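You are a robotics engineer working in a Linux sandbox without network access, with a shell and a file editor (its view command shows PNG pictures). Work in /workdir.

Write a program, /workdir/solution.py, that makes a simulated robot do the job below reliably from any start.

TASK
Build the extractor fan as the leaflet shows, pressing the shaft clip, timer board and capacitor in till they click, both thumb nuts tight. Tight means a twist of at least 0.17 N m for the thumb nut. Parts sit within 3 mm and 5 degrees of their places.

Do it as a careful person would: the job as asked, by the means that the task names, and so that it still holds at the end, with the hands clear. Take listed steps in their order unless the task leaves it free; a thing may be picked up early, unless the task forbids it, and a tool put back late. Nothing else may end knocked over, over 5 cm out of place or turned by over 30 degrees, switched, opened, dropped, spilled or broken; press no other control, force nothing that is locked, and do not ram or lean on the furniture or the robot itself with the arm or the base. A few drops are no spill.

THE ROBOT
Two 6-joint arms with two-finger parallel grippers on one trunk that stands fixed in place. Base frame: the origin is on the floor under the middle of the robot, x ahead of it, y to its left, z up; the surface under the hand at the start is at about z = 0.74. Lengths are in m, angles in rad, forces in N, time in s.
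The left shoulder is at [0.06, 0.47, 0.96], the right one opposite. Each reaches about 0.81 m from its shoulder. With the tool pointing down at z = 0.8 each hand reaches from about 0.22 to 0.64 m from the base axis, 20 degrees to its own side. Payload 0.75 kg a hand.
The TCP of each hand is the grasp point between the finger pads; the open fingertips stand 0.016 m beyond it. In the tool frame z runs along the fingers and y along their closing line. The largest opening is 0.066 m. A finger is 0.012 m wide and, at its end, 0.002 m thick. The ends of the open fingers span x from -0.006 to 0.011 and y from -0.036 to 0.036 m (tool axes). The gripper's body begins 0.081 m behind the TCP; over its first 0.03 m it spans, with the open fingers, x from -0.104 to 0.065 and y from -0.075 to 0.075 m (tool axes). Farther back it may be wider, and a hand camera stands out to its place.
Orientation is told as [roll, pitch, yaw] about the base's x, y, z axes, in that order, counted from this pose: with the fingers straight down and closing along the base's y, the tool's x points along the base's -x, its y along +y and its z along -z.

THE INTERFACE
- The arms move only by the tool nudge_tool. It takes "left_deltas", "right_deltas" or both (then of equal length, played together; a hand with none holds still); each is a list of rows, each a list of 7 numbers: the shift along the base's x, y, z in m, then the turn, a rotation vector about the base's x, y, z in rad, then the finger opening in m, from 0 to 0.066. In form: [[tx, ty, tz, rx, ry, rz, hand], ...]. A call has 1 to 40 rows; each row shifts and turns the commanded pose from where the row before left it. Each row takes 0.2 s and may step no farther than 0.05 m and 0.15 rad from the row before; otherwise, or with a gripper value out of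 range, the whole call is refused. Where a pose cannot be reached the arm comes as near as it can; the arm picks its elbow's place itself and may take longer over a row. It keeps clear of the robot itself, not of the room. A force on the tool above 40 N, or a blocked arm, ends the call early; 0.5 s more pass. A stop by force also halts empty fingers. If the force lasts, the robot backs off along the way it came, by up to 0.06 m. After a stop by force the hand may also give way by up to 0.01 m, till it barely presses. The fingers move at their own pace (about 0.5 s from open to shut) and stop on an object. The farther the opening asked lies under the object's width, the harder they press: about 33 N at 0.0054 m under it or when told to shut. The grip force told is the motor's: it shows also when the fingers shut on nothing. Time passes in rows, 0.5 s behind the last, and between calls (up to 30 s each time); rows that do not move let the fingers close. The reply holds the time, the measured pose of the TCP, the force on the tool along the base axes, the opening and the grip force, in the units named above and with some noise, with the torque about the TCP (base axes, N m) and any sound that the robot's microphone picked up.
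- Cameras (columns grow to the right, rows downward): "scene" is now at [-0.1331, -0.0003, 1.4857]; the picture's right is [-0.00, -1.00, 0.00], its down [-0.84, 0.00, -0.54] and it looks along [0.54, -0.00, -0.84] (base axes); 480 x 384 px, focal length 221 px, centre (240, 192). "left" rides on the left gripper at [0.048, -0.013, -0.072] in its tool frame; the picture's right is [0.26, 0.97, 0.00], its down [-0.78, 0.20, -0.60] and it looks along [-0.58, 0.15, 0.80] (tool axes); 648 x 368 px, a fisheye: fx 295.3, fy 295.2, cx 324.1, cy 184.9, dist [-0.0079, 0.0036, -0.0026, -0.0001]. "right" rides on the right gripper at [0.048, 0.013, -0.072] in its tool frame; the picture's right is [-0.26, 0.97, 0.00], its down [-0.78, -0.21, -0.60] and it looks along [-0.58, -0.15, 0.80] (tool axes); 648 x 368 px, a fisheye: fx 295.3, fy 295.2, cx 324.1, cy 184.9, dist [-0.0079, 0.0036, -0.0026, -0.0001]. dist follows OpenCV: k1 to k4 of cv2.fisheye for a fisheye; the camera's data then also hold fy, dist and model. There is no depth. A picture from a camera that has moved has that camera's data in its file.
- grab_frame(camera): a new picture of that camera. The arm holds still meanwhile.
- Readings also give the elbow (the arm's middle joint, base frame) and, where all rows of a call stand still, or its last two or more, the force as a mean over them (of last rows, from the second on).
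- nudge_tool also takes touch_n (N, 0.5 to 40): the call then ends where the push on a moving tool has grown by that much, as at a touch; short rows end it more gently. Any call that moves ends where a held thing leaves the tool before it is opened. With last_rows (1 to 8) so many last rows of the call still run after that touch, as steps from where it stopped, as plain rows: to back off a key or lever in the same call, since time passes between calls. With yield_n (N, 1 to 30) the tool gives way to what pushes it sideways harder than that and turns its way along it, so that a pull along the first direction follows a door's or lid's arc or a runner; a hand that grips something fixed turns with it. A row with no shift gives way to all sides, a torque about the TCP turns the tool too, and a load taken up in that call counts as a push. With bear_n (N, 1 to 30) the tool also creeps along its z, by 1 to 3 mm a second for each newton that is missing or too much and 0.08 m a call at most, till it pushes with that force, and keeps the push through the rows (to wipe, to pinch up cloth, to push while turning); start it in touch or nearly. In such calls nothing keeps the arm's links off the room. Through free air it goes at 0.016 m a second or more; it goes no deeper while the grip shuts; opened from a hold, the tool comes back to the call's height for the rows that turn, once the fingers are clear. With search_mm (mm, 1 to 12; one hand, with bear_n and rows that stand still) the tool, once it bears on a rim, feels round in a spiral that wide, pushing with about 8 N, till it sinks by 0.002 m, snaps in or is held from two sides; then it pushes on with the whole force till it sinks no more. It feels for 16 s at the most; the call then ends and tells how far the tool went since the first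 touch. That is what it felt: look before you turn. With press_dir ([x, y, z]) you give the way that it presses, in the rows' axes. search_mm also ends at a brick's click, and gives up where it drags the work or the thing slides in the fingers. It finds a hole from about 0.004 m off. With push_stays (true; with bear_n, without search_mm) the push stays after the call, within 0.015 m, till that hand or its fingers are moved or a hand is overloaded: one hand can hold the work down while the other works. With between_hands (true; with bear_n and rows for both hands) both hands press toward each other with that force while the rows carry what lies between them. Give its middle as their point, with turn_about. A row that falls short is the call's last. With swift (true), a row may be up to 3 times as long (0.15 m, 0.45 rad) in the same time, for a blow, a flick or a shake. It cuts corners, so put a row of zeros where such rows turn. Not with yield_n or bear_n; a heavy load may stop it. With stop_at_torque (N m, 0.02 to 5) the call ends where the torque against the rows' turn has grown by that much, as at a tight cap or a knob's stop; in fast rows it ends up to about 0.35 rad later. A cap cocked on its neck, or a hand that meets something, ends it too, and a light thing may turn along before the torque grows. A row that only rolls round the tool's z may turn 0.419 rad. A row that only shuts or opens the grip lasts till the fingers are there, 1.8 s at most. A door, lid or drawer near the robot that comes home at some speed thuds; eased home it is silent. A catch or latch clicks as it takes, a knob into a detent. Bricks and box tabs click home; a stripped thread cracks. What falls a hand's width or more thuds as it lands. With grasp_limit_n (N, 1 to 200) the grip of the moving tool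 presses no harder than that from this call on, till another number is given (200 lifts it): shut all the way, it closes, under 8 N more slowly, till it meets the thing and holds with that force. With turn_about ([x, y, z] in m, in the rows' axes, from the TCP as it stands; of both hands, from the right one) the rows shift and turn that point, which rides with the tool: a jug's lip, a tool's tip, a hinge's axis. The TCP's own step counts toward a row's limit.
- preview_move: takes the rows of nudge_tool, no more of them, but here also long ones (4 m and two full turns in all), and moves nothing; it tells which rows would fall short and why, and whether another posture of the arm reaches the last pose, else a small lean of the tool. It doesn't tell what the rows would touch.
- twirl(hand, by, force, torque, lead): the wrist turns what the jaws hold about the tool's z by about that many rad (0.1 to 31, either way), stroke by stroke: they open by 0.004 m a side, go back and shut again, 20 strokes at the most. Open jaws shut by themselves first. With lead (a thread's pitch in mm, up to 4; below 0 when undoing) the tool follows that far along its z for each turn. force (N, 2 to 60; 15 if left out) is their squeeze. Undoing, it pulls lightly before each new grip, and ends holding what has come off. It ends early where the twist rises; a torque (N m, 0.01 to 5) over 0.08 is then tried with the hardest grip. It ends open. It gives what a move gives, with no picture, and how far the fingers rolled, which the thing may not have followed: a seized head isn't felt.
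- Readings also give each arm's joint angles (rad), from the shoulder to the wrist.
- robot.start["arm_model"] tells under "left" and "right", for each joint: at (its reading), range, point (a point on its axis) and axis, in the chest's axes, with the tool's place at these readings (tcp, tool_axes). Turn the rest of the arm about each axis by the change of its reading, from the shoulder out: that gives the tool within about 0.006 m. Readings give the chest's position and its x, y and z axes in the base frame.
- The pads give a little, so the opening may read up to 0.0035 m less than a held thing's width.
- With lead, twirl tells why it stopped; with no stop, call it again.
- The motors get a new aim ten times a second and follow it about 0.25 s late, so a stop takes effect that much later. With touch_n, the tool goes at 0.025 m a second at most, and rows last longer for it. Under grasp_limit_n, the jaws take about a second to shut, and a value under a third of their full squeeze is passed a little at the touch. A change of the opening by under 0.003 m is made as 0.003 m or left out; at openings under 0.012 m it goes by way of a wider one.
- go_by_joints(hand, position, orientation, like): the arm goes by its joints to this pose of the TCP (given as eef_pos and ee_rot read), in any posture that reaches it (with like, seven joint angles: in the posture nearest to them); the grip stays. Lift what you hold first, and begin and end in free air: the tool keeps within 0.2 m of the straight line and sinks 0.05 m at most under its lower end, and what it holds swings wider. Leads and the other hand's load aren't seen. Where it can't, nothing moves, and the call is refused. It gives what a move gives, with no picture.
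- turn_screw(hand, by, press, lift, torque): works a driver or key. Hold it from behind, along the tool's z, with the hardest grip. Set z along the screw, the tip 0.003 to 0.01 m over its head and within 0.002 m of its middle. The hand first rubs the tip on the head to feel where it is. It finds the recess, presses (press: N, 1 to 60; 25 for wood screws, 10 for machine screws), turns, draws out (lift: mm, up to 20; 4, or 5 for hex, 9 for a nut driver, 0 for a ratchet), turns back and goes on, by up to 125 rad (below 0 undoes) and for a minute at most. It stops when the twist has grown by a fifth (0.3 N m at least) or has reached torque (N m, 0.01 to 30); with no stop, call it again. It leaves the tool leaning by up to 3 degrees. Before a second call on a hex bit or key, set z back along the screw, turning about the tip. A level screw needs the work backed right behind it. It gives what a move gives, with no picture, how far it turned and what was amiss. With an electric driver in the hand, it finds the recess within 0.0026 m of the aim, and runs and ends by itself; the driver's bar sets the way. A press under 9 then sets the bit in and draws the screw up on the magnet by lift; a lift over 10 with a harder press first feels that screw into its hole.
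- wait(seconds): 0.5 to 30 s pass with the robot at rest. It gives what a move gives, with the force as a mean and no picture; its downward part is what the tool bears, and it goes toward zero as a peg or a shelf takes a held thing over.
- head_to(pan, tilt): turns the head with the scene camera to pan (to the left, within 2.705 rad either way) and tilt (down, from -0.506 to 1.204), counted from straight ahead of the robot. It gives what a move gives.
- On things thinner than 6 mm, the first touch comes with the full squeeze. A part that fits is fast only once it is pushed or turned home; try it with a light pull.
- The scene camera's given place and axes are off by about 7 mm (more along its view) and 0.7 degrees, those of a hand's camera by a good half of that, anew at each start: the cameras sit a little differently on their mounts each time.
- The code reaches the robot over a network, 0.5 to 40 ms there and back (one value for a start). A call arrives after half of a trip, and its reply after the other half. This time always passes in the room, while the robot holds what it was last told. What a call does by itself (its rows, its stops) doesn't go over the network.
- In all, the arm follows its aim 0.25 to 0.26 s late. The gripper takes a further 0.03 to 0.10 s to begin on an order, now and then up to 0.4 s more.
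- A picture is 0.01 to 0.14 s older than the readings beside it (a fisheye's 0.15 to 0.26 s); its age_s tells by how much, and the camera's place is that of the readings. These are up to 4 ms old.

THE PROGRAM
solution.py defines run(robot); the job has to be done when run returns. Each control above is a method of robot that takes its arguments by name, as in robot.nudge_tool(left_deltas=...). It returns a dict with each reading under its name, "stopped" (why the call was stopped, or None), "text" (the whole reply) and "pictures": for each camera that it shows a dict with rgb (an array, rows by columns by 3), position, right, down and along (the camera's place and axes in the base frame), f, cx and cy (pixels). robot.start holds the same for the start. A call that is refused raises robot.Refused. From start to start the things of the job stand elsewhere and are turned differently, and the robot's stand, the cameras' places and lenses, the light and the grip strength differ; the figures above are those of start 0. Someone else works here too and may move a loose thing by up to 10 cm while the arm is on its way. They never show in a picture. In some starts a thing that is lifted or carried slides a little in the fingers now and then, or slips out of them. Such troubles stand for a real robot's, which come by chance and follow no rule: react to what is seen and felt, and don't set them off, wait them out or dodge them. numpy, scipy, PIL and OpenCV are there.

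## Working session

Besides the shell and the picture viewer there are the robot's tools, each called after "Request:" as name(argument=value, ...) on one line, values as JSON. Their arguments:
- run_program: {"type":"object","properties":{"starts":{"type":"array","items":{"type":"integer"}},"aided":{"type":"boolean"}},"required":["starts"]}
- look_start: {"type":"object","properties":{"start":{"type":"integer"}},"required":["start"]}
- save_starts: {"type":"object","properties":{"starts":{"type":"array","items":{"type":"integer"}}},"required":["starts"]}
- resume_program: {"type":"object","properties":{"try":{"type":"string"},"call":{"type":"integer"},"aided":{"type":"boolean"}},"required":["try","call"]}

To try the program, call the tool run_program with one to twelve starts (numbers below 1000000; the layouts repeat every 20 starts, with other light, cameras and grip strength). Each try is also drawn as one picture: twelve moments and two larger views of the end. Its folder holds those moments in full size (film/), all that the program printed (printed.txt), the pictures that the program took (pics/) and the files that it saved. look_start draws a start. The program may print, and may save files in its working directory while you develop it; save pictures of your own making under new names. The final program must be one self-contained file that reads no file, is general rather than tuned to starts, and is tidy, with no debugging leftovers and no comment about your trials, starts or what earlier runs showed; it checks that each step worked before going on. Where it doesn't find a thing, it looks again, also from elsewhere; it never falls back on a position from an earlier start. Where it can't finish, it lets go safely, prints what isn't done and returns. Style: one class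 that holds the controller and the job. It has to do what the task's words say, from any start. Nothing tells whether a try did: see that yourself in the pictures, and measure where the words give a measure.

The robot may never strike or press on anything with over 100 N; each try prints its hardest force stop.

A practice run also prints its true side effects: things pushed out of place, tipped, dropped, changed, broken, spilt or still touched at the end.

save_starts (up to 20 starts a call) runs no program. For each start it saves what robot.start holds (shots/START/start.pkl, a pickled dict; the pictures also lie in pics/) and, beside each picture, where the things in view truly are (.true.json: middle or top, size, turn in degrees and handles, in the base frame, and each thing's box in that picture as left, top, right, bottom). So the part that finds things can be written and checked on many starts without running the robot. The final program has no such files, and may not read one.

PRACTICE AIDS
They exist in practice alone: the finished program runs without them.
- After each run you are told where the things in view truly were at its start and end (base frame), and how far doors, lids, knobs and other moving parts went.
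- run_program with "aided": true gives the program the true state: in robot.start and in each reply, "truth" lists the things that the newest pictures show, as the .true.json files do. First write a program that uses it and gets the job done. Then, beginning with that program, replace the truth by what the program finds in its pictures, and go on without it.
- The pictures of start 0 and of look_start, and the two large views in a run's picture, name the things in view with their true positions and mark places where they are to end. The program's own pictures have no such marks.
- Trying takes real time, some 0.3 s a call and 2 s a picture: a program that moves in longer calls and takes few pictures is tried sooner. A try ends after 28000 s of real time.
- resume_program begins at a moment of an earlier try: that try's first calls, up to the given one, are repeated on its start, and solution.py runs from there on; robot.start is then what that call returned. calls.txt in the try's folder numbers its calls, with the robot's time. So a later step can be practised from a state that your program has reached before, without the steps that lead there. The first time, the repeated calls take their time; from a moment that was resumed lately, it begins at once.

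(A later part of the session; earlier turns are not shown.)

```bash
cd /workdir && ls && cat src/f_job.py
```

```text
a.txt
b.txt
build.py
cal12.pkl
cal16.pkl
cal17.pkl
cams1.pkl
cams2.pkl
cap_rows.pkl
core.py
dev
ds.py
dv.py
e1.py
e2.py
e3.py
e4.py
ed.py
hfit.py
lay.py
layouts.pkl
lib0.py
lint.py
mm.py
nuts.py
p1.py
p2.py
p3.py
p4.py
pfit.py
pics
plan_check.txt
r0.txt
rl.py
runs
shots
show.py
sm.py
solution.py
src
src_040
src_045
src_old1
st.sh
start0
t1.py
t10.py
t11.py
t12.py
t13.py
t14.py
t15.py
t16.py
t17.py
t18.py
t19.py
t2.py
t20.py
t21.py
t22.py
t23.py
t24.py
t25.py
t26.py
t27.py
t28.py
t29.py
t3.py
t30.py
t31.py
t32.py
t33.py
t33b.py
t34.py
t35.py
t36.py
t4.py
t40.py
t41.py
t42.py
t43.py
t44.py
t45.py
t46.py
t47.py
t48.py
t49.py
t5.py
t50.py
t51.py
t52.py
t53.py
t54.py
t55.py
t56.py
t57.py
t58.py
t59.py
t6.py
t60.py
t61.py
t62.py
t63.py
t64.py
t65.py
t66.py
t67.py
t68.py
t69.py
t7.py
t70.py
t71.py
t72.py
t8.py
t80.py
t81.py
t82.py
t83.py
t84.py
t85.py
t86.py
t9.py
t90.py
t91.py
t92.py
trk0.py
truth.py
tv.py
vis0.py

    # ------------------------------------------------------------ the job

    def place_housing(self):
        """Brings the housing to where the hands get at all its seats."""
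        for _ in range(3):
            stand, in_way = self.choose_stand()
            if stand is self.where["housing"]:
                return
            for name in in_way:
                self.put_aside(name, stand, SHAPES["housing"]["solids"])
            self.set_down(self.bring("housing", stand, False), stand)
            self.housing_moves += 1
            for hand in HANDS:
                self.study_housing(hand, SIDES[:5])
            if not any(s["stand"] == self.housing_moves for s in self.sightings):
                raise self.Lost("housing")
            self.weed_sightings()
            if np.isfinite(self.judge_stand(self.where["housing"])[0]):
                return
        raise self.Failed("the housing could not be brought within reach")

    def preview_seat(self, hand, grip):
        """Measures the housing from where the hand will be with the cover, which then hides it."""
        tool = self.options(hand, "cover", self.seat("cover"), self.maps("cover"), [grip], 8.0)[1][0]
        if not self.spot_housing(self.look_from(hand, within_reach(hand, raised(tool, 45))), (4, 4, 1, 0.3, 0.3, 2)):
            raise self.Lost("housing")

    def insert(self, hand, name):
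        """Lowers the held part into its seat, feeling round if it lands on the edge; gives the tool's pose there."""
        point, entry, inside, _ = SEATS[name]
        turn = inv(self.seat(name)) @ self.posed(hand, self.seat(name))

        def target(height, shift=np.zeros(3)):
            return pose(shift + (0, 0, height)) @ self.seat(name) @ turn @ inv(self.held[hand][1])

        def align(sigma, shift):
            view = self.look(hand)
            self.check_hold(hand, view)
            if name != "cover" and not self.spot_housing(view, sigma):
                raise self.Lost("housing")
            self.settle(hand, target(entry + 12, shift), 1.0, 2)
            for slack in (0.4, 1.0, 1.8):
                if self.settle(hand, target(entry + 4, shift), slack, 5, self.held[hand][1][:3, 3]):
                    break

        self.travel(hand, within_reach(hand, target(max(entry + 24, 76 - point[2]))))
        align((4, 4, 1, 0.3, 0.3, 2), PECKS[0])
        self.clicked = False
        for shift in PECKS:
            align((1, 1, 0.5, 0.2, 0.2, 0.5), shift)
            if norm((self.tool(hand) - target(0, shift))[:2, 3]) > 3:
                raise self.Failed(f"the hand does not get over the seat of the {name}")
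            gap = self.lower(hand, target(-2, shift)) - 2
            if gap > inside - 0.5:
                gap = self.bear(hand, target(0, shift), 10)
            self.note("inserted", name, shift, gap)
            if gap < inside or self.clicked:
                return target(0, shift)
            self.move(hand, target(entry + 8, shift), 2)
        raise self.Failed(f"the {name} does not go into its seat")

    def hover(self, name, ways):
        """Brings a hand over the best of these ways to touch a fitted part; gives that hand and the tool's pose."""
        costs = self.rate_touches(self.where["housing"], margins(self.heights(name) - LEEWAY), ways)
        if not np.isfinite(np.min(costs)):
            raise self.Failed(f"no hand gets at the {name} to press it in")
        side, way = divmod(np.argmin(costs), len(ways))
        hand, (tool, opening, _) = HANDS[side], ways[way]
        above = within_reach(hand, raised(self.where["housing"] @ tool, max(30, 105 - tool[2, 3])))
        if not self.spot_housing(self.look_from(hand, above), (4, 4, 1, 0.3, 0.3, 3)):
            raise self.Lost("housing")
        self.grip(hand, opening, 200)
        return hand, self.where["housing"] @ tool

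    def look_back(self, hand):
        """Lifts the empty hand clear of the fan, opens it and takes a picture."""
        tool = self.tool(hand)
        if tool[2, 3] < TABLE + 105:
            self.move(hand, within_reach(hand, raised(tool, TABLE + 110 - tool[2, 3])), 10)
        self.grip(hand, OPEN)
        return self.look(hand)

    def level_mount(self, hand):
        """Presses the mount down by its wall, where it stands highest, till it is level; gives the last hand used."""
        for _ in range(5):
            view = self.look_back(hand)
            self.spot_housing(view, (3, 3, 1, 0.3, 0.3, 2))
            found = self.match(view, "mount", self.seat("mount"), (1, 1, 1.5, 5, 5, 1))
            error = inv(self.seat("mount")) @ found["place"]
            self.note("level", "mount", found)
            if found["match"] < 0.35 or (tilt_of(error) < 0.026 and error[2, 3] < 1):
                break
            hand, tool = self.hover("mount", levellers(np.arctan2(-error[1, 2], -error[0, 2])))
            self.move(hand, raised(tool, 30), 12)
            if self.settle(hand, raised(tool, 16), 0.6, 4) or self.settle(hand, raised(tool, 16), 2.0, 4):
                self.move(hand, raised(tool, 3.5), 4)
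                self.settle(hand, raised(tool, 3.5), 0.8, 2)
                self.grip(hand, 0, HANDLING["mount"][2])
                self.bear(hand, tool, SEATS["mount"][3])
                self.note("tamped", "mount", self.gap(hand, tool), self.width(hand))
            self.let_go(hand)
        return hand

    def tamp(self, name):
        """Presses on a part with the fingertips till it clicks."""
        hand, tool = self.hover(name, tampers(name))
        self.settle(hand, raised(tool, 9), 0.5)
        self.lower(hand, raised(tool, -2), 4, 3)
        self.bear(hand, tool, 31)
        self.note("tamped", name, self.gap(hand, tool), self.clicked)
        self.let_go(hand)

    def is_seated(self, hand, name):
        """Looks at a part that has been let go, from elsewhere too if need be; tells whether it is in its seat."""
        place, height = self.where[name], SEATS[name][1] if name in CLICKING else 4
        doubt, in_place = 1 + abs(place[2, 3] - self.seat(name)[2, 3]) / 2, False
        for turn in (None, 0.0, 1.2, -1.2):
            tool = None if turn is None else self.vantage(hand, place[:3, 3], turn, 0, 170)
            view = self.look_back(hand) if tool is None else self.look_from(hand, tool)
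            in_place |= self.spot_housing(view, (3, 3, 1, 0.3, 0.3, 2))
            self.where[name] = min(self.where[name], place, key=lambda p: norm((p - self.seat(name))[:3, 3]))
            if self.spot(view, name, (1.5, 1.5, doubt, 1.5, 1.5, 1.5), 0.3):
                error = inv(self.seat(name)) @ self.where[name]
                self.note("seated", name, error[:3, 3], np.degrees(tilt_of(error)))
                if norm(error[:2, 3]) < 4 and -4 < error[2, 3] < height and tilt_of(error) < 0.12:
                    return True
        if not in_place:
            raise self.Lost("housing")
        return False

    def put_in(self, name):
        """Fetches a part, puts it into its seat and presses on it; gives the hand that did it."""
        hand = next((h for h in HANDS if self.held[h]), None) or self.bring(name, self.seat(name), True)
        tool = self.insert(hand, name)
        if self.bear(hand, tool, SEATS[name][3]) > 2.5 and name not in ("mount", *NUTS):
            self.bear(hand, tool, 26)
        self.note("pressed", name, self.gap(hand, tool), self.clicked)
        self.release(hand)
        self.fitted.append(name)
        return self.level_mount(hand) if name == "mount" else hand

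    def install(self, name):
        """Fits a part, and fits it anew if it does not sit right or does not click when it should."""
        for _ in range(3):
            hand = nearest_hand(self.where[name][:3, 3]) if name in self.fitted else self.put_in(name)
            done = self.is_seated(hand, name)
            if name in CLICKING:
                for _ in range(2):
                    if done and not self.clicked:
                        self.tamp(name)
                done = self.clicked
            if done:
                return
            self.note("NOT SEATED", name)
            if not self.turned.get(name):
                self.fitted.remove(name)
            if name in MARKS:
                self.orient([], name)
        raise self.Failed(f"the {name} does not click" if name in CLICKING else f"the {name} is not in its seat")

    def brace(self, name):
        """Lets one hand hold the fan by the other stud; gives the hand that is to turn this nut."""
        costs = self.brace_costs(name, self.where["housing"], self.maps(*NUTS))
        tools = self.where["housing"] @ braces(name)
        if not np.isfinite(costs.min()):
            raise self.Failed(f"the hands don't get at {name} together")
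        side, way = divmod(costs.argmin(), len(tools))
        hand = HANDS[1 - side]
        view = self.look_from(hand, within_reach(hand, raised(tools[way], 30)))
        if not self.spot_housing(view, (4, 4, 3, 0.3, 0.3, 2)):
            raise self.Lost("housing")
        tool = self.where["housing"] @ braces(name)[way]
        self.opening[hand] = 38.0
        self.settle(hand, raised(tool, 15), 0.8, 4)
        self.settle(hand, tool, 0.8, 4)
        self.grip(hand, 0, 200)
        self.note("brace", hand, costs.min(), lean_of(tool), self.width(hand), self.tool(hand)[:3, 3] - tool[:3, 3])
        self.press(hand, self.tool(hand), 9)
        return OTHER[hand]

    def roll(self, hand, point, start, end, learn=False):
        """Rolls the upright tool about a point from one spin to another; tells whether nothing stopped it."""
        spins = np.linspace(start, end, 2 + int(abs(end - start) / 0.14))[1:]
        return self.drive(hand, self.course(hand, [upright(hand, point, spin) for spin in spins]), learn=learn)

    def sight_nut(self, hand, name):
        """Looks at the cover from above a nut; gives the point at which the tool takes the nut."""
        point = apply(self.where["housing"], SEATS[name][0])
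        inward = self.where["housing"][:2, 3] - point[:2]
        spin = np.clip(wrap(np.arctan2(inward[1], inward[0]) - bearing(hand, point)), -STROKE, STROKE)
        self.opening[hand] = OPEN
        self.travel(hand, upright(hand, point + 55 * UP, spin))
        if not self.spot_housing(self.look(hand), (4, 4, 3, 0.3, 0.3, 1.5)):
            raise self.Lost("housing")
        self.opening[hand] = ROUND_NUT
        self.roll(hand, point + 45 * UP, spin, STROKE + 0.5, True)
        return apply(self.where["housing"], SEATS[name][0]) + 14.5 * UP

    def stroke(self, hand, name, point, idle):
        """Turns a nut till the wrist is at its end, or is drawn aside; tells whether the nut held the fingers back."""
        spin, twists, peak = STROKE, self.twists[name], 0.0
        while spin > 0.01 - STROKE:
            step = min(0.15 if max(twists) > 0.13 else 0.3 if self.turned[name] > 32 else 1.1, spin + STROKE)
            if not self.roll(hand, point, spin, spin - step):
                return True
            spin, self.turned[name] = spin - step, self.turned[name] + step
            twists.append(self.reading[hand + "_torque"][2] - idle)
            peak, drift = max(peak, twists[-1]), norm((self.tool(hand)[:3, 3] - point)[:2])
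            self.note("turn", name, self.turned[name], spin, twists[-1], self.width(hand), self.tool(hand)[:3, 3] - point, self.reading[OTHER[hand] + "_mean force"])
            if peak > TIGHT or peak > max(twists[-1] + 0.06, 0.16) or drift > (3.5 if peak > 0.16 else 5):
                break
        return peak > 0.16

    def is_tight(self, name):
        """Whether a nut has taken the full twist once, or nearly that three times."""
        return max(self.twists[name]) > TIGHT or sum(twist > SNUG for twist in self.twists[name]) > 2

    def screw(self, hand, name):
        """Turns a nut, stroke by stroke, till it is tight or the fingers keep slipping."""
        point = middle = self.sight_nut(hand, name)
        self.roll(hand, point + 18 * UP, STROKE + 0.5, STROKE)
        idle, slips = np.mean([self.call("wait", seconds=0.5)[hand + "_torque"][2] for _ in range(8)]), 0
        while self.turned[name] < 70 and slips < 4:
            self.settle(hand, upright(hand, middle, STROKE), 0.6, 4)
            if self.grip(hand, 0, 200) < 19:
                self.note("slipped", self.width(hand))
                return
            if self.stroke(hand, name, point, idle):
                slips += 1
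            else:
                middle = np.r_[(apply(self.tool(hand), (0, 0, 8)) + middle)[:2] / 2, point[2]]
            if self.is_tight(name):
                return
            self.grip(hand, ROUND_NUT)
            self.move(hand, raised(self.tool(hand), 9), 3)
            self.roll(hand, middle + 9 * UP, wrap(heading_of(self.tool(hand)) - bearing(hand, point)), STROKE, True)

    def fasten(self, name):
        """Puts a thumb nut on its stud and screws it tight while the other hand holds the fan."""
        for _ in range(4):
            self.install(name)
            hand = self.brace(name)
            try:
                self.screw(hand, name)
            finally:
                for each in (hand, OTHER[hand]):
                    self.let_go(each, 14)
                self.where[name] = self.seat(name)
            self.note("tightened", name, np.array(self.twists[name][-4:]), max(self.twists[name]))
            if self.is_tight(name):
                return

    def check_nuts(self):
        for name in NUTS:
            if not self.is_tight(name):
                raise self.Failed(f"{name} took a twist of only {max(self.twists[name]):.2f} N m")

    def persist(self, step, *arguments):
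        """Does a step; looks for whatever goes astray in it and tries again."""
        for _ in range(14):
            try:
                return step(*arguments)
            except self.Lost as lost:
                self.note("LOST", lost.args[0])
                self.find_again(lost.args[0])
        raise self.Failed("things keep going astray")

    def withdraw(self):
        """Puts down what is still held and takes both hands away."""
        for hand in HANDS:
            try:
                if self.held[hand]:
                    self.put_back(hand)
                elif not self.opening[hand]:
                    self.let_go(hand)
                self.park(hand)
            except Exception as reason:
                print(f"The {hand} hand could not withdraw: {reason}")

    def build(self):
        """Does the leaflet's steps in their order; after one that fails it only lets go and tells what is left."""
        steps = [("finding the parts", self.find_parts), ("placing the housing", self.place_housing),
                 *[(f"fitting the {name}", self.fasten if name in NUTS else self.install, name) for name in SEATS],
                 ("getting both nuts tight", self.check_nuts)]
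        for number, (_, *step) in enumerate(steps):
            try:
                self.persist(*step)
            except Exception as reason:
                self.note("STOP", __import__("traceback").format_exc())
                print(f"Stopped: {reason}. Not done: {', '.join(label for label, *_ in steps[number:])}.")
                break
        else:
            print("The fan is built.")
        self.withdraw()
```

```bash
cd /workdir && cat src/cc_parts.py && cat src/d_robot.py
```

```text
# ---------------------------------------------------------------- how the parts are held and where they go
# Per part: the width between the fingers, the height of the fingertips on it, the squeeze (N), and in how many
# turns about its axis it is the same.
HANDLING = {"housing": (4, 40, 200, 1), "mount": (4, 10, 15, 24), "flap": (3, 51, 200, 1), "motor": (6, 25, 200, 24),
            "impeller": (16, 5, 200, 24), "clip": (15, 2.5, 200, 24), "capacitor": (25, 36, 200, 24),
            "board": (1.6, 43, 200, 1), "ring": (52, 4.5, 20, 24), "filter": (58, 4, 20, 24),
            "cover": (34.5, 28.5, 200, 2), "nut": (24, 3, 200, 24)}
# Per part, in the leaflet's order: where it sits in the housing, how far above that it may first meet its seat, below
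# which height it has surely entered, and how hard it is pressed in (N).
SEATS = {"mount": ((*AXIS, 4), 8, 4.5, 10), "flap": ((-48.9, 64.1, 4), 51, 42, 8),
         "motor": ((*AXIS, 4), 18, 14, 18), "impeller": ((*AXIS, 26), 24, 20, 12),
         "clip": ((*AXIS, 41), 9, 5.5, 20), "board": ((60, -34, 6), 17, 10.5, 20),
         "capacitor": ((*SOCKET, 4), 17, 13.5, 20), "ring": ((*AXIS, 50.3), 6, 2.5, 5),
         "filter": ((*AXIS, 53), 12, 8, 5), "cover": ((0, 0, 46), 15, 11, 6),
         "nut 1": ((*STUDS[0], 77.3), 7, 3.5, 3), "nut 2": ((*STUDS[1], 77.3), 7, 3.5, 3)}
# For parts that can lie on their side or stand on their head: the radius and the height of what they roll on.
ROLLING = {"capacitor": (12.5, 54), "clip": (7.4, 11.7), "nut": (12, 14), "mount": (23, 17.3), "motor": (18, 20.4)}
CLICKING = ("clip", "board", "capacitor")
STANDING = ("flap", "board")
NUTS = ("nut 1", "nut 2")
# Per part, in the order in which they are looked for: its colour against the table's (warmth, greenness,
# brightness), a radius that it fills, one that it leaves free, and the height at which that holds.
LOOKS = {"housing": ((-0.53, -0.04, 0.4), 70, 125, 30), "cover": ((-0.53, -0.04, 0.6), 72, 122, 22),
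         "board": ((-0.5, 0.23, 0), 10, 32, 50), "flap": ((0.35, 0.16, 0.15), 10, 32, 45),
         "ring": ((-0.6, -0.05, 0.3), 50, 57, 3), "impeller": ((-1.2, -0.03, 0.1), 34, 44, 12),
         "filter": ((-0.55, -0.04, 0.5), 25, 33, 12), "capacitor": ((-0.55, -0.05, 0.65), 15, 33, 15),
         "mount": ((-0.4, -0.05, -0.55), 23, 29, 10), "clip": ((0.4, -0.42, 0), 6, 12, 7),
         "nut": ((-0.55, -0.04, 0.6), 10, 17, 10), "motor": ((-0.42, -0.05, 0.3), 17, 24, 16)}
PARTS = (*list(LOOKS)[:-2], *NUTS, "motor")
# For parts whose outline is the same both ways round: the half turn, points on the marked face, its normal, and
# weights (of the three tints, of how much the face looks up, and of 1) whose sum is positive for the marked face.
MARKS = {"capacitor": (pose((0, 0, 54), (np.pi, 0, 0)), circle(5, 54, count=8), UP, (0, 0, -3, 3, -2.25)),
         "board": (pose(turn=(0, 0, np.pi)), corners((1,), (-16, -12, -8, 8, 12, 16), (21, 25, 29)), (1, 0, 0),
                   (0, -5, 0, 0, 1.5))}
# How far a part may lie from where it was taken (mm and degrees along and about the tool's axes), and after a slide.
PLAY = {"housing": (3, 1, 2, 2, 4, 4), "cover": (0.8, 0.6, 1, 1, 1.5, 1.5), "mount": (1, 0.6, 1, 1.5, 2, 1.5)}
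FIRM, SLIDE = (0.6, 0.5, 0.9, 0.5, 1, 0.5), (2.5, 0, 5, 0, 4, 0)
RELAY_COST, LEEWAY = 1.5, 3.0
TIGHT, SNUG, STROKE, PITCH, THREAD, ROUND_NUT = 0.28, 0.215, 2.2, 0.8, 5.0, 42.0
PECKS = np.vstack([np.zeros((2, 3)), circle(1.0, count=5), circle(2.0, count=8)])
DRIFTS = [pose(shift, (0, 0, turn)) for shift, turn in zip(circle(10, count=4), (0.12, -0.12, -0.12, 0.12))]
LEANS = (0, 0.2, 0.4, 0.6, 0.75, 0.9)
SURVEY = ((290, 100, -0.3), (440, 170, -0.2), (540, 280, 0.15), (440, 380, -0.3), (440, 560, -0.3), (290, 500, -0.3))
SIDES = ((0, 0.1), (0, 0.5), (0.7, 0.45), (0.9, 0), (1.9, 0), (-0.7, 0.45), (-0.9, 0), (-1.9, 0))
PLATFORM = [box((0, 192), (-620, 620), (0, 108))]
LEAFLET = [box((x, x + 20), (-700, 500), (0, 2 * (x - 750))) for x in range(770, 900, 20)]


def kind_of(name):
    return name.split()[0]


@cache
def footprint(name):
    """Points on a part's outside, close enough together to check it against the map."""
    points = np.vstack([corner for _, corner in SHAPES[kind_of(name)]["solids"]])
    low, high = points.min(0), points.max(0)
    grid = corners(*[np.linspace(a, b, int((b - a) / 10) + 2) for a, b in zip(low[:2], high[:2])], (low[2], high[2]))
    if name != "holder" and HANDLING[kind_of(name)][3] > 2:
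        grid = np.vstack([grid[norm(grid[:, :2], axis=1) < high[0]], circle(high[0], low[2], count=24),
                          circle(high[0], high[2], count=24)])
    return grid


def pinch(tips, heading, lean, ahead=2.0):
    """The tool pose that has the pads round an upright line, with the fingertips reaching down to this point of it."""
    return tool_at(tips + (7 * np.cos(lean) + 5.5 * abs(np.sin(lean))) * UP, heading, lean) @ pose((-ahead, 0, -9))


@cache
def grasps(name):
    """The ways to hold a part: the tool's pose in the part's frame, the width between the fingers and a cost."""
    kind = kind_of(name)
    width, tips = HANDLING[kind][:2]

    def grasp(x, y, heading, lean, cost=0.0):
        return pinch((x, y, tips), heading, lean, 0 if kind == "nut" else 2), width, cost

    if kind == "housing":
        return [grasp(AXIS[0] + 54 * np.cos(a), 54 * np.sin(a), a + side, lean, 1.5 * a * a)
                for a in np.linspace(-0.9, 0.9, 7) for side in (-np.pi / 2, np.pi / 2) for lean in LEANS[:5]]
    if kind in STANDING:
        along = 0 if kind == "flap" else np.pi / 2
        return [grasp(0, 0, along + flip, lean) for flip in (0, np.pi) for lean in (-0.4, -0.2, *LEANS[:5])]
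    if kind == "mount":
        return [grasp(0, 21, 0, lean) for lean in LEANS]
    if kind == "cover":
        return [grasp(0, 0, heading, lean) for heading in np.arange(12) * np.pi / 12 for lean in (*LEANS, 1.0)]
    return [grasp(0, 0, 0, lean) for lean in LEANS[:1 if kind == "capacitor" else None]]


@cache
def slants(name):
    """More ways to hold a part that is not upright: at slopes that serve to turn it up, and askew to reach far."""
    radius, height = ROLLING[kind_of(name)]

    def grasp(z, slope, depth, skew=0.0):
        return pose((0, 0, z), (skew, 0, 0)) @ tool_at((0, 0, 0), 0, np.radians(slope)) @ pose((-2, 0, depth - TIP))

    if name != "capacitor":
        return [(grasp(height / 2 + max(8.5 - height / 2, 0) * np.sign(90 - slope), side * slope, 3.5), 2 * radius, 0.0)
                for slope in (38, 52, 70, 90, 110, 128, 142, 170) for side in (-1, 1)]
    return [*[(grasp(z, side * slope, 6), 2 * radius, abs(z - 30) / 40)
              for z in (30, 14, 44) for slope in (38, 45, 55, 70, 90, 110, 125, 135, 142) for side in (-1, 1)],
            *[(pose(turn=(0, 0, turn)) @ grasp(27, 0, depth, side * np.pi / 2), height, 2.5 - depth / 3)
              for turn in (0, np.pi / 24) for side in (-1, 1) for depth in (6, 0)],
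            *[(grasp(z, slope, depth, side * skew), height, cost) for slope in (-142, -38, 38, 142) for side in (-1, 1)
              for z, depth, skew, cost in ((27, 3, 1.1, 3.0), (13, 6, 0.4, 4.0), (41, 6, 0.4, 4.0))]]


def tampers(name):
    """The ways to press on a fitted part with the shut fingertips, as grasps of the housing."""
    top = np.add(SEATS[name][0], footprint(name)[:, 2].max() * UP)
    headings = (0, np.pi) if name == "board" else np.arange(12) * np.pi / 6
    return [(tool_at(top, heading, lean) @ pose((-2, 0, -TIP)), 0.0, 0.0) for heading in headings for lean in (0, 0.2)]


def levellers(angle):
    """The ways to take the wall of the fitted mount at about this angle, as grasps of the housing."""
    return [(pinch((AXIS[0] + 20.5 * np.cos(a), 20.5 * np.sin(a), 14), a + side, lean), 12.5, 3 * abs(a - angle))
            for a in angle + np.linspace(-1.5, 1.5, 11) for side in (-np.pi / 2, np.pi / 2) for lean in LEANS[:3]]


@cache
def braces(name):
    """Tool poses in the housing's frame that hold the other stud, out of the way of a hand that turns this nut."""
    x, y, _ = SEATS[name][0]
    tools = [pinch((-x, -y, 75.3), heading, lean)
             for heading in np.arange(24) * np.pi / 12 for lean in (0.2, 0.4, 0.6, 0.75)]
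    return np.array([tool for tool in tools if norm(apply(tool, HAND_SKIN)[:, :2] - (x, y), axis=1).min() > 132])


def equivalents(name, place):
    count = HANDLING[kind_of(name)][3]
    return np.array([place @ pose(turn=(0, 0, 2 * np.pi * i / count)) for i in range(count)])


def rests(name, x, y, tipped):
    """The ways in which a part can be at a spot on the table; the flap and the board stand in their holder."""
    turns = np.arange(12) * np.pi / 6
    if tipped:
        radius, height = ROLLING[kind_of(name)]
        lying = pose((0, 0, radius), (0, np.pi / 2, 0)) @ pose((0, 0, -height / 2))
        upset = [flat(x, y) @ pose((0, 0, height), (np.pi, 0, 0))] if name in ("clip", *NUTS) else []
        return [flat(x, y), *[flat(x, y, yaw) @ lying for yaw in turns], *upset]
    if name in STANDING:
        return [flat(x, y, yaw, TABLE + 10) for yaw in turns[:6]]
    return [flat(x, y, yaw) for yaw in turns[:{"cover": 6, "housing": 12}.get(name, 1)]]


class FanBuilder:
    """Drives both arms, keeps track of the parts and builds the fan."""

    class Failed(Exception):
        """A step did not work."""

    class Lost(Failed):
        """The named thing is not where it should be."""

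    def __init__(self, robot):
        self.robot = robot
        self.reading = dict(robot.start)
        self.chain = {hand: self.read_chain(hand) for hand in HANDS}
        self.zero = {hand: np.zeros(6) for hand in HANDS}
        self.mount = {hand: self.read_mount(hand) for hand in HANDS}
        self.mount_error = {hand: np.zeros(6) for hand in HANDS}
        self.aim = {hand: pose(self.read_pose(hand)[:3, 3]) @ TOOL_DOWN for hand in HANDS}
        self.opening = {hand: OPEN for hand in HANDS}
        self.lag = {hand: np.array([[0, -6, 2, 0, -20, 0], [5.5, 13, 7, 2.5, 2.5, 5]]).T / 1000 for hand in HANDS}
        self.lag_doubt = {hand: np.tile(np.diag([0.01, 0.003]) ** 2, (6, 1, 1)) for hand in HANDS}
        self.sightings = []
        self.housing_moves = 0
        self.clicked = False
        self.where = {}
        self.fitted = []
        self.tipped = {"capacitor"}
        self.turned = dict.fromkeys(NUTS, 0.0)
        self.twists = {name: [0.0] for name in NUTS}
        self.held = dict.fromkeys(HANDS)
        self.taken = dict.fromkeys(HANDS)
        self.source = dict.fromkeys(HANDS)
#INIT

    # ------------------------------------------------------------ kinematics

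    def read_chain(self, hand):
        arm = self.reading["arm_model"][hand]
        chest = np.eye(4)
        chest[:3, :3] = np.transpose(self.reading["chest axes"])
        chest[:3, 3] = np.multiply(self.reading["chest position"], 1000)
        tool = pose(np.multiply(arm["tcp"], 1000), Rotation.from_matrix(np.transpose(arm["tool_axes"])).as_rotvec())
        axes = np.array(arm["axis"])[JOINTS] @ chest[:3, :3].T
        return {"at": np.array(arm["at"])[JOINTS], "range": np.array(arm["range"])[JOINTS], "tool": chest @ tool,
                "points": apply(chest, np.array(arm["point"])[JOINTS] * 1000),
                "axes": axes / norm(axes, axis=1)[:, None]}

    def read_pose(self, hand):
        turn = Rotation.from_euler("xyz", self.reading[hand + "_ee_rot"]).as_rotvec()
        return pose(np.multiply(self.reading[hand + "_eef_pos"], 1000), turn) @ TOOL_DOWN

    def read_mount(self, hand):
        picture = self.reading["pictures"][hand]
        turn = Rotation.from_matrix(np.transpose([picture[key] for key in ("right", "down", "along")])).as_rotvec()
        return inv(self.read_pose(hand)) @ pose(np.multiply(picture["position"], 1000), turn)

    def forward(self, hand, joints):
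        """The tool pose at these joint angles, and its Jacobian."""
        chain = self.chain[hand]
        moved, points, axes = np.eye(4), np.empty((6, 3)), np.empty((6, 3))
        for i, angle in enumerate(joints - chain["at"]):
            points[i], axes[i] = apply(moved, chain["points"][i]), moved[:3, :3] @ chain["axes"][i]
            step = pose(turn=axes[i] * angle)
            step[:3, 3] = points[i] - step[:3, :3] @ points[i]
            moved = step @ moved
        tool = moved @ chain["tool"]
        return tool, np.vstack([np.cross(axes, tool[:3, 3] - points).T, axes.T])

    def solve(self, hand, target, joints):
        """Joint angles near the given ones for a tool pose, and by how much they miss it."""
        weights = np.array([1, 1, 1, 200, 200, 200])
        low, high = self.chain[hand]["range"].T
        for _ in range(30):
            tool, jacobian = self.forward(hand, joints)
            miss = np.r_[target[:3, 3] - tool[:3, 3], cv2.Rodrigues(target[:3, :3] @ tool[:3, :3].T)[0][:, 0]] * weights
            if norm(miss) < 0.02:
                break
            jacobian = jacobian * weights[:, None]
            step = np.linalg.solve(jacobian.T @ jacobian + 20 * np.eye(6), jacobian.T @ miss)
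            joints = np.clip(joints + step * min(1, 0.4 / np.abs(step).max()), low + 0.01, high - 0.01)
        return joints, norm(miss)

    def joints(self, hand):
        """The joint angles as the motors tell them."""
        return self.solve(hand, self.read_pose(hand), np.array(self.reading[hand + "_joint angles"])[JOINTS])[0]

    def tool(self, hand):
        """Where the tool truly is."""
        return self.forward(hand, self.joints(hand) + self.zero[hand])[0]

    def width(self, hand):
        return self.reading[hand + "_width"] * 1000

    # ------------------------------------------------------------ motion

    def call(self, control, **arguments):
        try:
            reply = getattr(self.robot, control)(**arguments)
        except self.robot.Refused as refusal:
            raise self.Failed(f"{control} was refused: {refusal}") from refusal
        self.reading.update(reply)
        self.clicked |= any(text.startswith("heard") and "snap" in text for text in reply["text"].split("\n"))
        return reply

    def resync(self, hand):
        """Takes up the commanded pose again after the robot has changed it by itself."""
        self.aim[hand] = self.forward(hand, self.joints(hand) + self.lag[hand][:, 0])[0]
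        self.lag_doubt[hand][:, 0, 0] += 0.02 ** 2

    def send(self, hand, aims, **options):
        """Commands these poses one after the other; tells whether all of them were played."""
        rows, last = [], self.aim[hand]
        for aim in aims:
            shift, turn = (aim[:3, 3] - last[:3, 3]) / 1000, turn_of(aim @ inv(last))
            pieces = int(max(norm(shift) / 0.049, norm(turn) / 0.148)) + 1
            rows += [[*map(float, np.r_[shift, turn] / pieces), self.opening[hand] / 1000]] * pieces
            last = aim
        self.aim[hand] = last
        rows += [[0.0] * 6 + [self.opening[hand] / 1000]] * 2
        for first in range(0, len(rows), 40):
            reply = self.call("nudge_tool", **{hand + "_deltas": rows[first:first + 40]}, **options)
            if reply["stopped"] or "out of reach" in reply["text"]:
                for each in HANDS:
                    self.resync(each)
                if self.held[hand] and "left the tool" in str(reply["stopped"]):
                    self.lose(hand)
                return False
        return True

    def drive(self, hand, course, loads=None, learn=True):
        """Follows true joint angles, leading each joint by its sag and friction and by the load it is to exert."""
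        start = last = self.joints(hand) + self.zero[hand]
        side, aims = np.zeros(6), []
        for i, joints in enumerate(course):
            side = np.clip(side + (joints - last) / 0.0012, -1, 1)
            asked = joints - self.zero[hand] + self.lag[hand][:, 0] + self.lag[hand][:, 1] * side
            if loads is not None:
                asked = asked + self.forward(hand, joints)[1].T @ loads[i] / STIFFNESS
            aims.append(self.forward(hand, asked)[0])
            last = joints
        done = self.send(hand, aims)
        if done and learn:
            self.learn_lag(hand, asked, side, self.joints(hand) + self.zero[hand] - start)
        return done

    def learn_lag(self, hand, asked, side, travel):
        """A Kalman step on each joint's sag and friction."""
        behind = asked - self.joints(hand)
        for i in range(6):
            doubt = self.lag_doubt[hand][i]
            doubt += np.diag([0.0007 ** 2 + (0.012 * norm(travel[:3])) ** 2, 0.0003 ** 2])
            way = side[i] if abs(side[i]) == 1 else np.sign(travel[i]) * (abs(travel[i]) > 0.004)
            if way:
                row = np.array([1, way])
                gain = doubt @ row / (row @ doubt @ row + 0.002 ** 2)
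                self.lag[hand][i] += gain * (behind[i] - row @ self.lag[hand][i])
                self.lag[hand][i, 1] = np.clip(self.lag[hand][i, 1], 0.001, 0.04)
                doubt -= np.outer(gain, row @ doubt)

    def course(self, hand, targets):
        joints, course = self.joints(hand) + self.zero[hand], []
        for target in targets:
            joints = self.solve(hand, target, joints)[0]
            course.append(joints)
        return course

    def move(self, hand, target, pace=25.0, learn=True):
        """A straight move at so many mm a row."""
        return self.drive(hand, self.course(hand, straight(self.tool(hand), target, pace)), learn=learn)

    def settle(self, hand, target, slack=0.5, tries=6, point=(0, 0, TIP)):
        """Corrects till the given point of the tool is within slack of where the target pose puts it."""
        for _ in range(tries):
            tool = self.tool(hand)
            miss = apply(target, point) - apply(tool, point)
            if norm(miss * (1, 1, 0.6)) < slack and norm(turn_of(target @ inv(tool))) < 0.012 + 0.01 * slack:
                return True
            self.move(hand, target)
        return False

    def travel(self, hand, target, gap=25.0):
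        """Goes up, across by the joints and down to the target, clear of everything known."""
        heights, skin = widened(self.heights(), 14), np.vstack([finger_skin(self.opening[hand])[::3], HAND_SKIN])
        if self.held[hand]:
            name, hold = self.held[hand]
            skin = np.vstack([skin, apply(hold, footprint(name))])
        for _ in range(3):
            start = self.tool(hand)
            begin, end = postures(hand, np.array([within_reach(hand, start), within_reach(hand, target)]))[0]
            count = int(max(norm(target[:3, 3] - start[:3, 3]) / 30, np.abs(end - begin).max() / 0.11)) + 2
            across = [self.forward(hand, joints)[0] for joints in np.linspace(begin, end, count)]
            level = max(tool[2, 3] + gap - headroom(heights, apply(tool, skin)) for tool in across)
            across = [within_reach(hand, raised(tool, max(level, z) - tool[2, 3]))
                      for tool, z in zip(across, np.linspace(start[2, 3], target[2, 3], count))]
            if self.drive(hand, self.course(hand, straight(start, across[0], 15) + across[1:]
                                            + straight(across[-1], target, 15))):
                return
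        raise self.Failed("the arm did not get through")

    def press(self, hand, target, force, rows=3, before=0.0):
        """Aims at the target and bears down on what is in the way, from one force to another."""
        joints = self.course(hand, [target])[0]
        loads = [np.array([0, 0, -f, 0, 0, 0]) for f in np.linspace(before, force, rows + 1)[1:]]
        return self.drive(hand, [joints] * rows, loads, learn=False)

    def grip(self, hand, opening, force=None):
        self.opening[hand] = float(np.clip(opening, 0, OPEN))
        self.send(hand, [self.aim[hand]], **({} if force is None else {"grasp_limit_n": force}))
        return self.width(hand)

    # ------------------------------------------------------------ seeing and calibrating

    def look(self, hand):
        picture = self.call("grab_frame", camera=hand)["pictures"][hand]
        view = {"hand": hand, "rgb": picture["rgb"], "features": features(picture["rgb"]), "joints": self.joints(hand),
                "lens": (picture["f"], picture["fy"], picture["cx"], picture["cy"], *picture["dist"]),
                "fingers": fingers(self.width(hand)), "width": self.width(hand)}
        view["tints"], view["shown"] = tints(self.locate_view(view))
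        return view

    def camera(self, hand, joints, zero, error):
        tool = self.forward(hand, joints + zero)[0]
        return tool, tool @ pose(error[:3]) @ self.mount[hand] @ pose(turn=error[3:])

    def locate_view(self, view):
        hand = view["hand"]
        view["tool"], view["camera"] = self.camera(hand, view["joints"], self.zero[hand], self.mount_error[hand])
        return view

    def sight_housing(self, view, sigma, tries):
        """Measures the camera against the housing and keeps that for the calibration."""
        axes = pose(self.where["housing"][:3, 3] + (0, 0, 50))
        found = fit(view, SHAPES["housing"], self.where["housing"], sigma, axes, tries=tries)
        if found["match"] < 0.5 or found["found"] < 70:
            return
        spread = inv(found["information"] * 2 + np.diag([0.01] * 3 + [100] * 3))
        spread += np.diag([0.15] * 3 + [0.001] * 3) ** 2
        self.sightings.append({"hand": view["hand"], "joints": view["joints"], "stand": self.housing_moves,
                               "seen": inv(view["camera"]) @ found["place"], "root": np.linalg.cholesky(inv(spread)).T})
        self.calibrate()

    def calibrate(self):
        """Finds the joints' zeros, the cameras' seats and the housing's places that fit all sightings."""
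        stands = sorted({s["stand"] for s in self.sightings})
        spread = np.tile([0.02, 0.006, 0.006, 0.035, 0.03, 0.04, 2.5, 2.5, 2.5, 0.006, 0.006, 0.006], 2)
        guess = [np.r_[self.zero[hand], self.mount_error[hand]] for hand in HANDS]
        for stand in stands:
            s = next(s for s in self.sightings if s["stand"] == stand)
            hand = s["hand"]
            place = self.camera(hand, s["joints"], self.zero[hand], self.mount_error[hand])[1] @ s["seen"]
            guess.append([place[0, 3], place[1, 3], yaw_of(place)])

        def misses(x):
            out = [x[:24] / spread]
            for s in self.sightings:
                own = x[12 * HANDS.index(s["hand"]):][:12]
                seen = self.camera(s["hand"], s["joints"], own[:6], own[6:])[1] @ s["seen"]
                true = flat(*x[24 + 3 * stands.index(s["stand"]):][:3])
                shift = apply(seen, (0, 0, 50)) - apply(true, (0, 0, 50))
                out.append(s["root"] @ np.r_[shift, cv2.Rodrigues(seen[:3, :3] @ true[:3, :3].T)[0][:, 0]])
            return np.concatenate(out)

        scale = np.r_[spread, [5, 5, 0.05] * len(stands)]
        x = least_squares(misses, np.concatenate(guess), x_scale=scale, loss="soft_l1", f_scale=2, max_nfev=15).x
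        for i, hand in enumerate(HANDS):
            self.zero[hand], self.mount_error[hand] = x[12 * i:12 * i + 6], x[12 * i + 6:12 * i + 12]
        self.put("housing", flat(*x[-3:]))
        return norm(misses(x)[24:].reshape(-1, 6), axis=1)

    def weed_sightings(self):
        """Drops the sightings that don't agree with the others."""
        while self.sightings:
            errors = self.calibrate()
            worst = self.sightings[errors.argmax()]
            alike = sum(s["hand"] == worst["hand"] and s["stand"] == worst["stand"] for s in self.sightings)
            if errors.max() < 7 or alike < 4:
                self.note("calibrated", errors, *[np.r_[self.zero[h] * 1000, self.mount_error[h][:3]] for h in HANDS])
                return
            del self.sightings[errors.argmax()]
```

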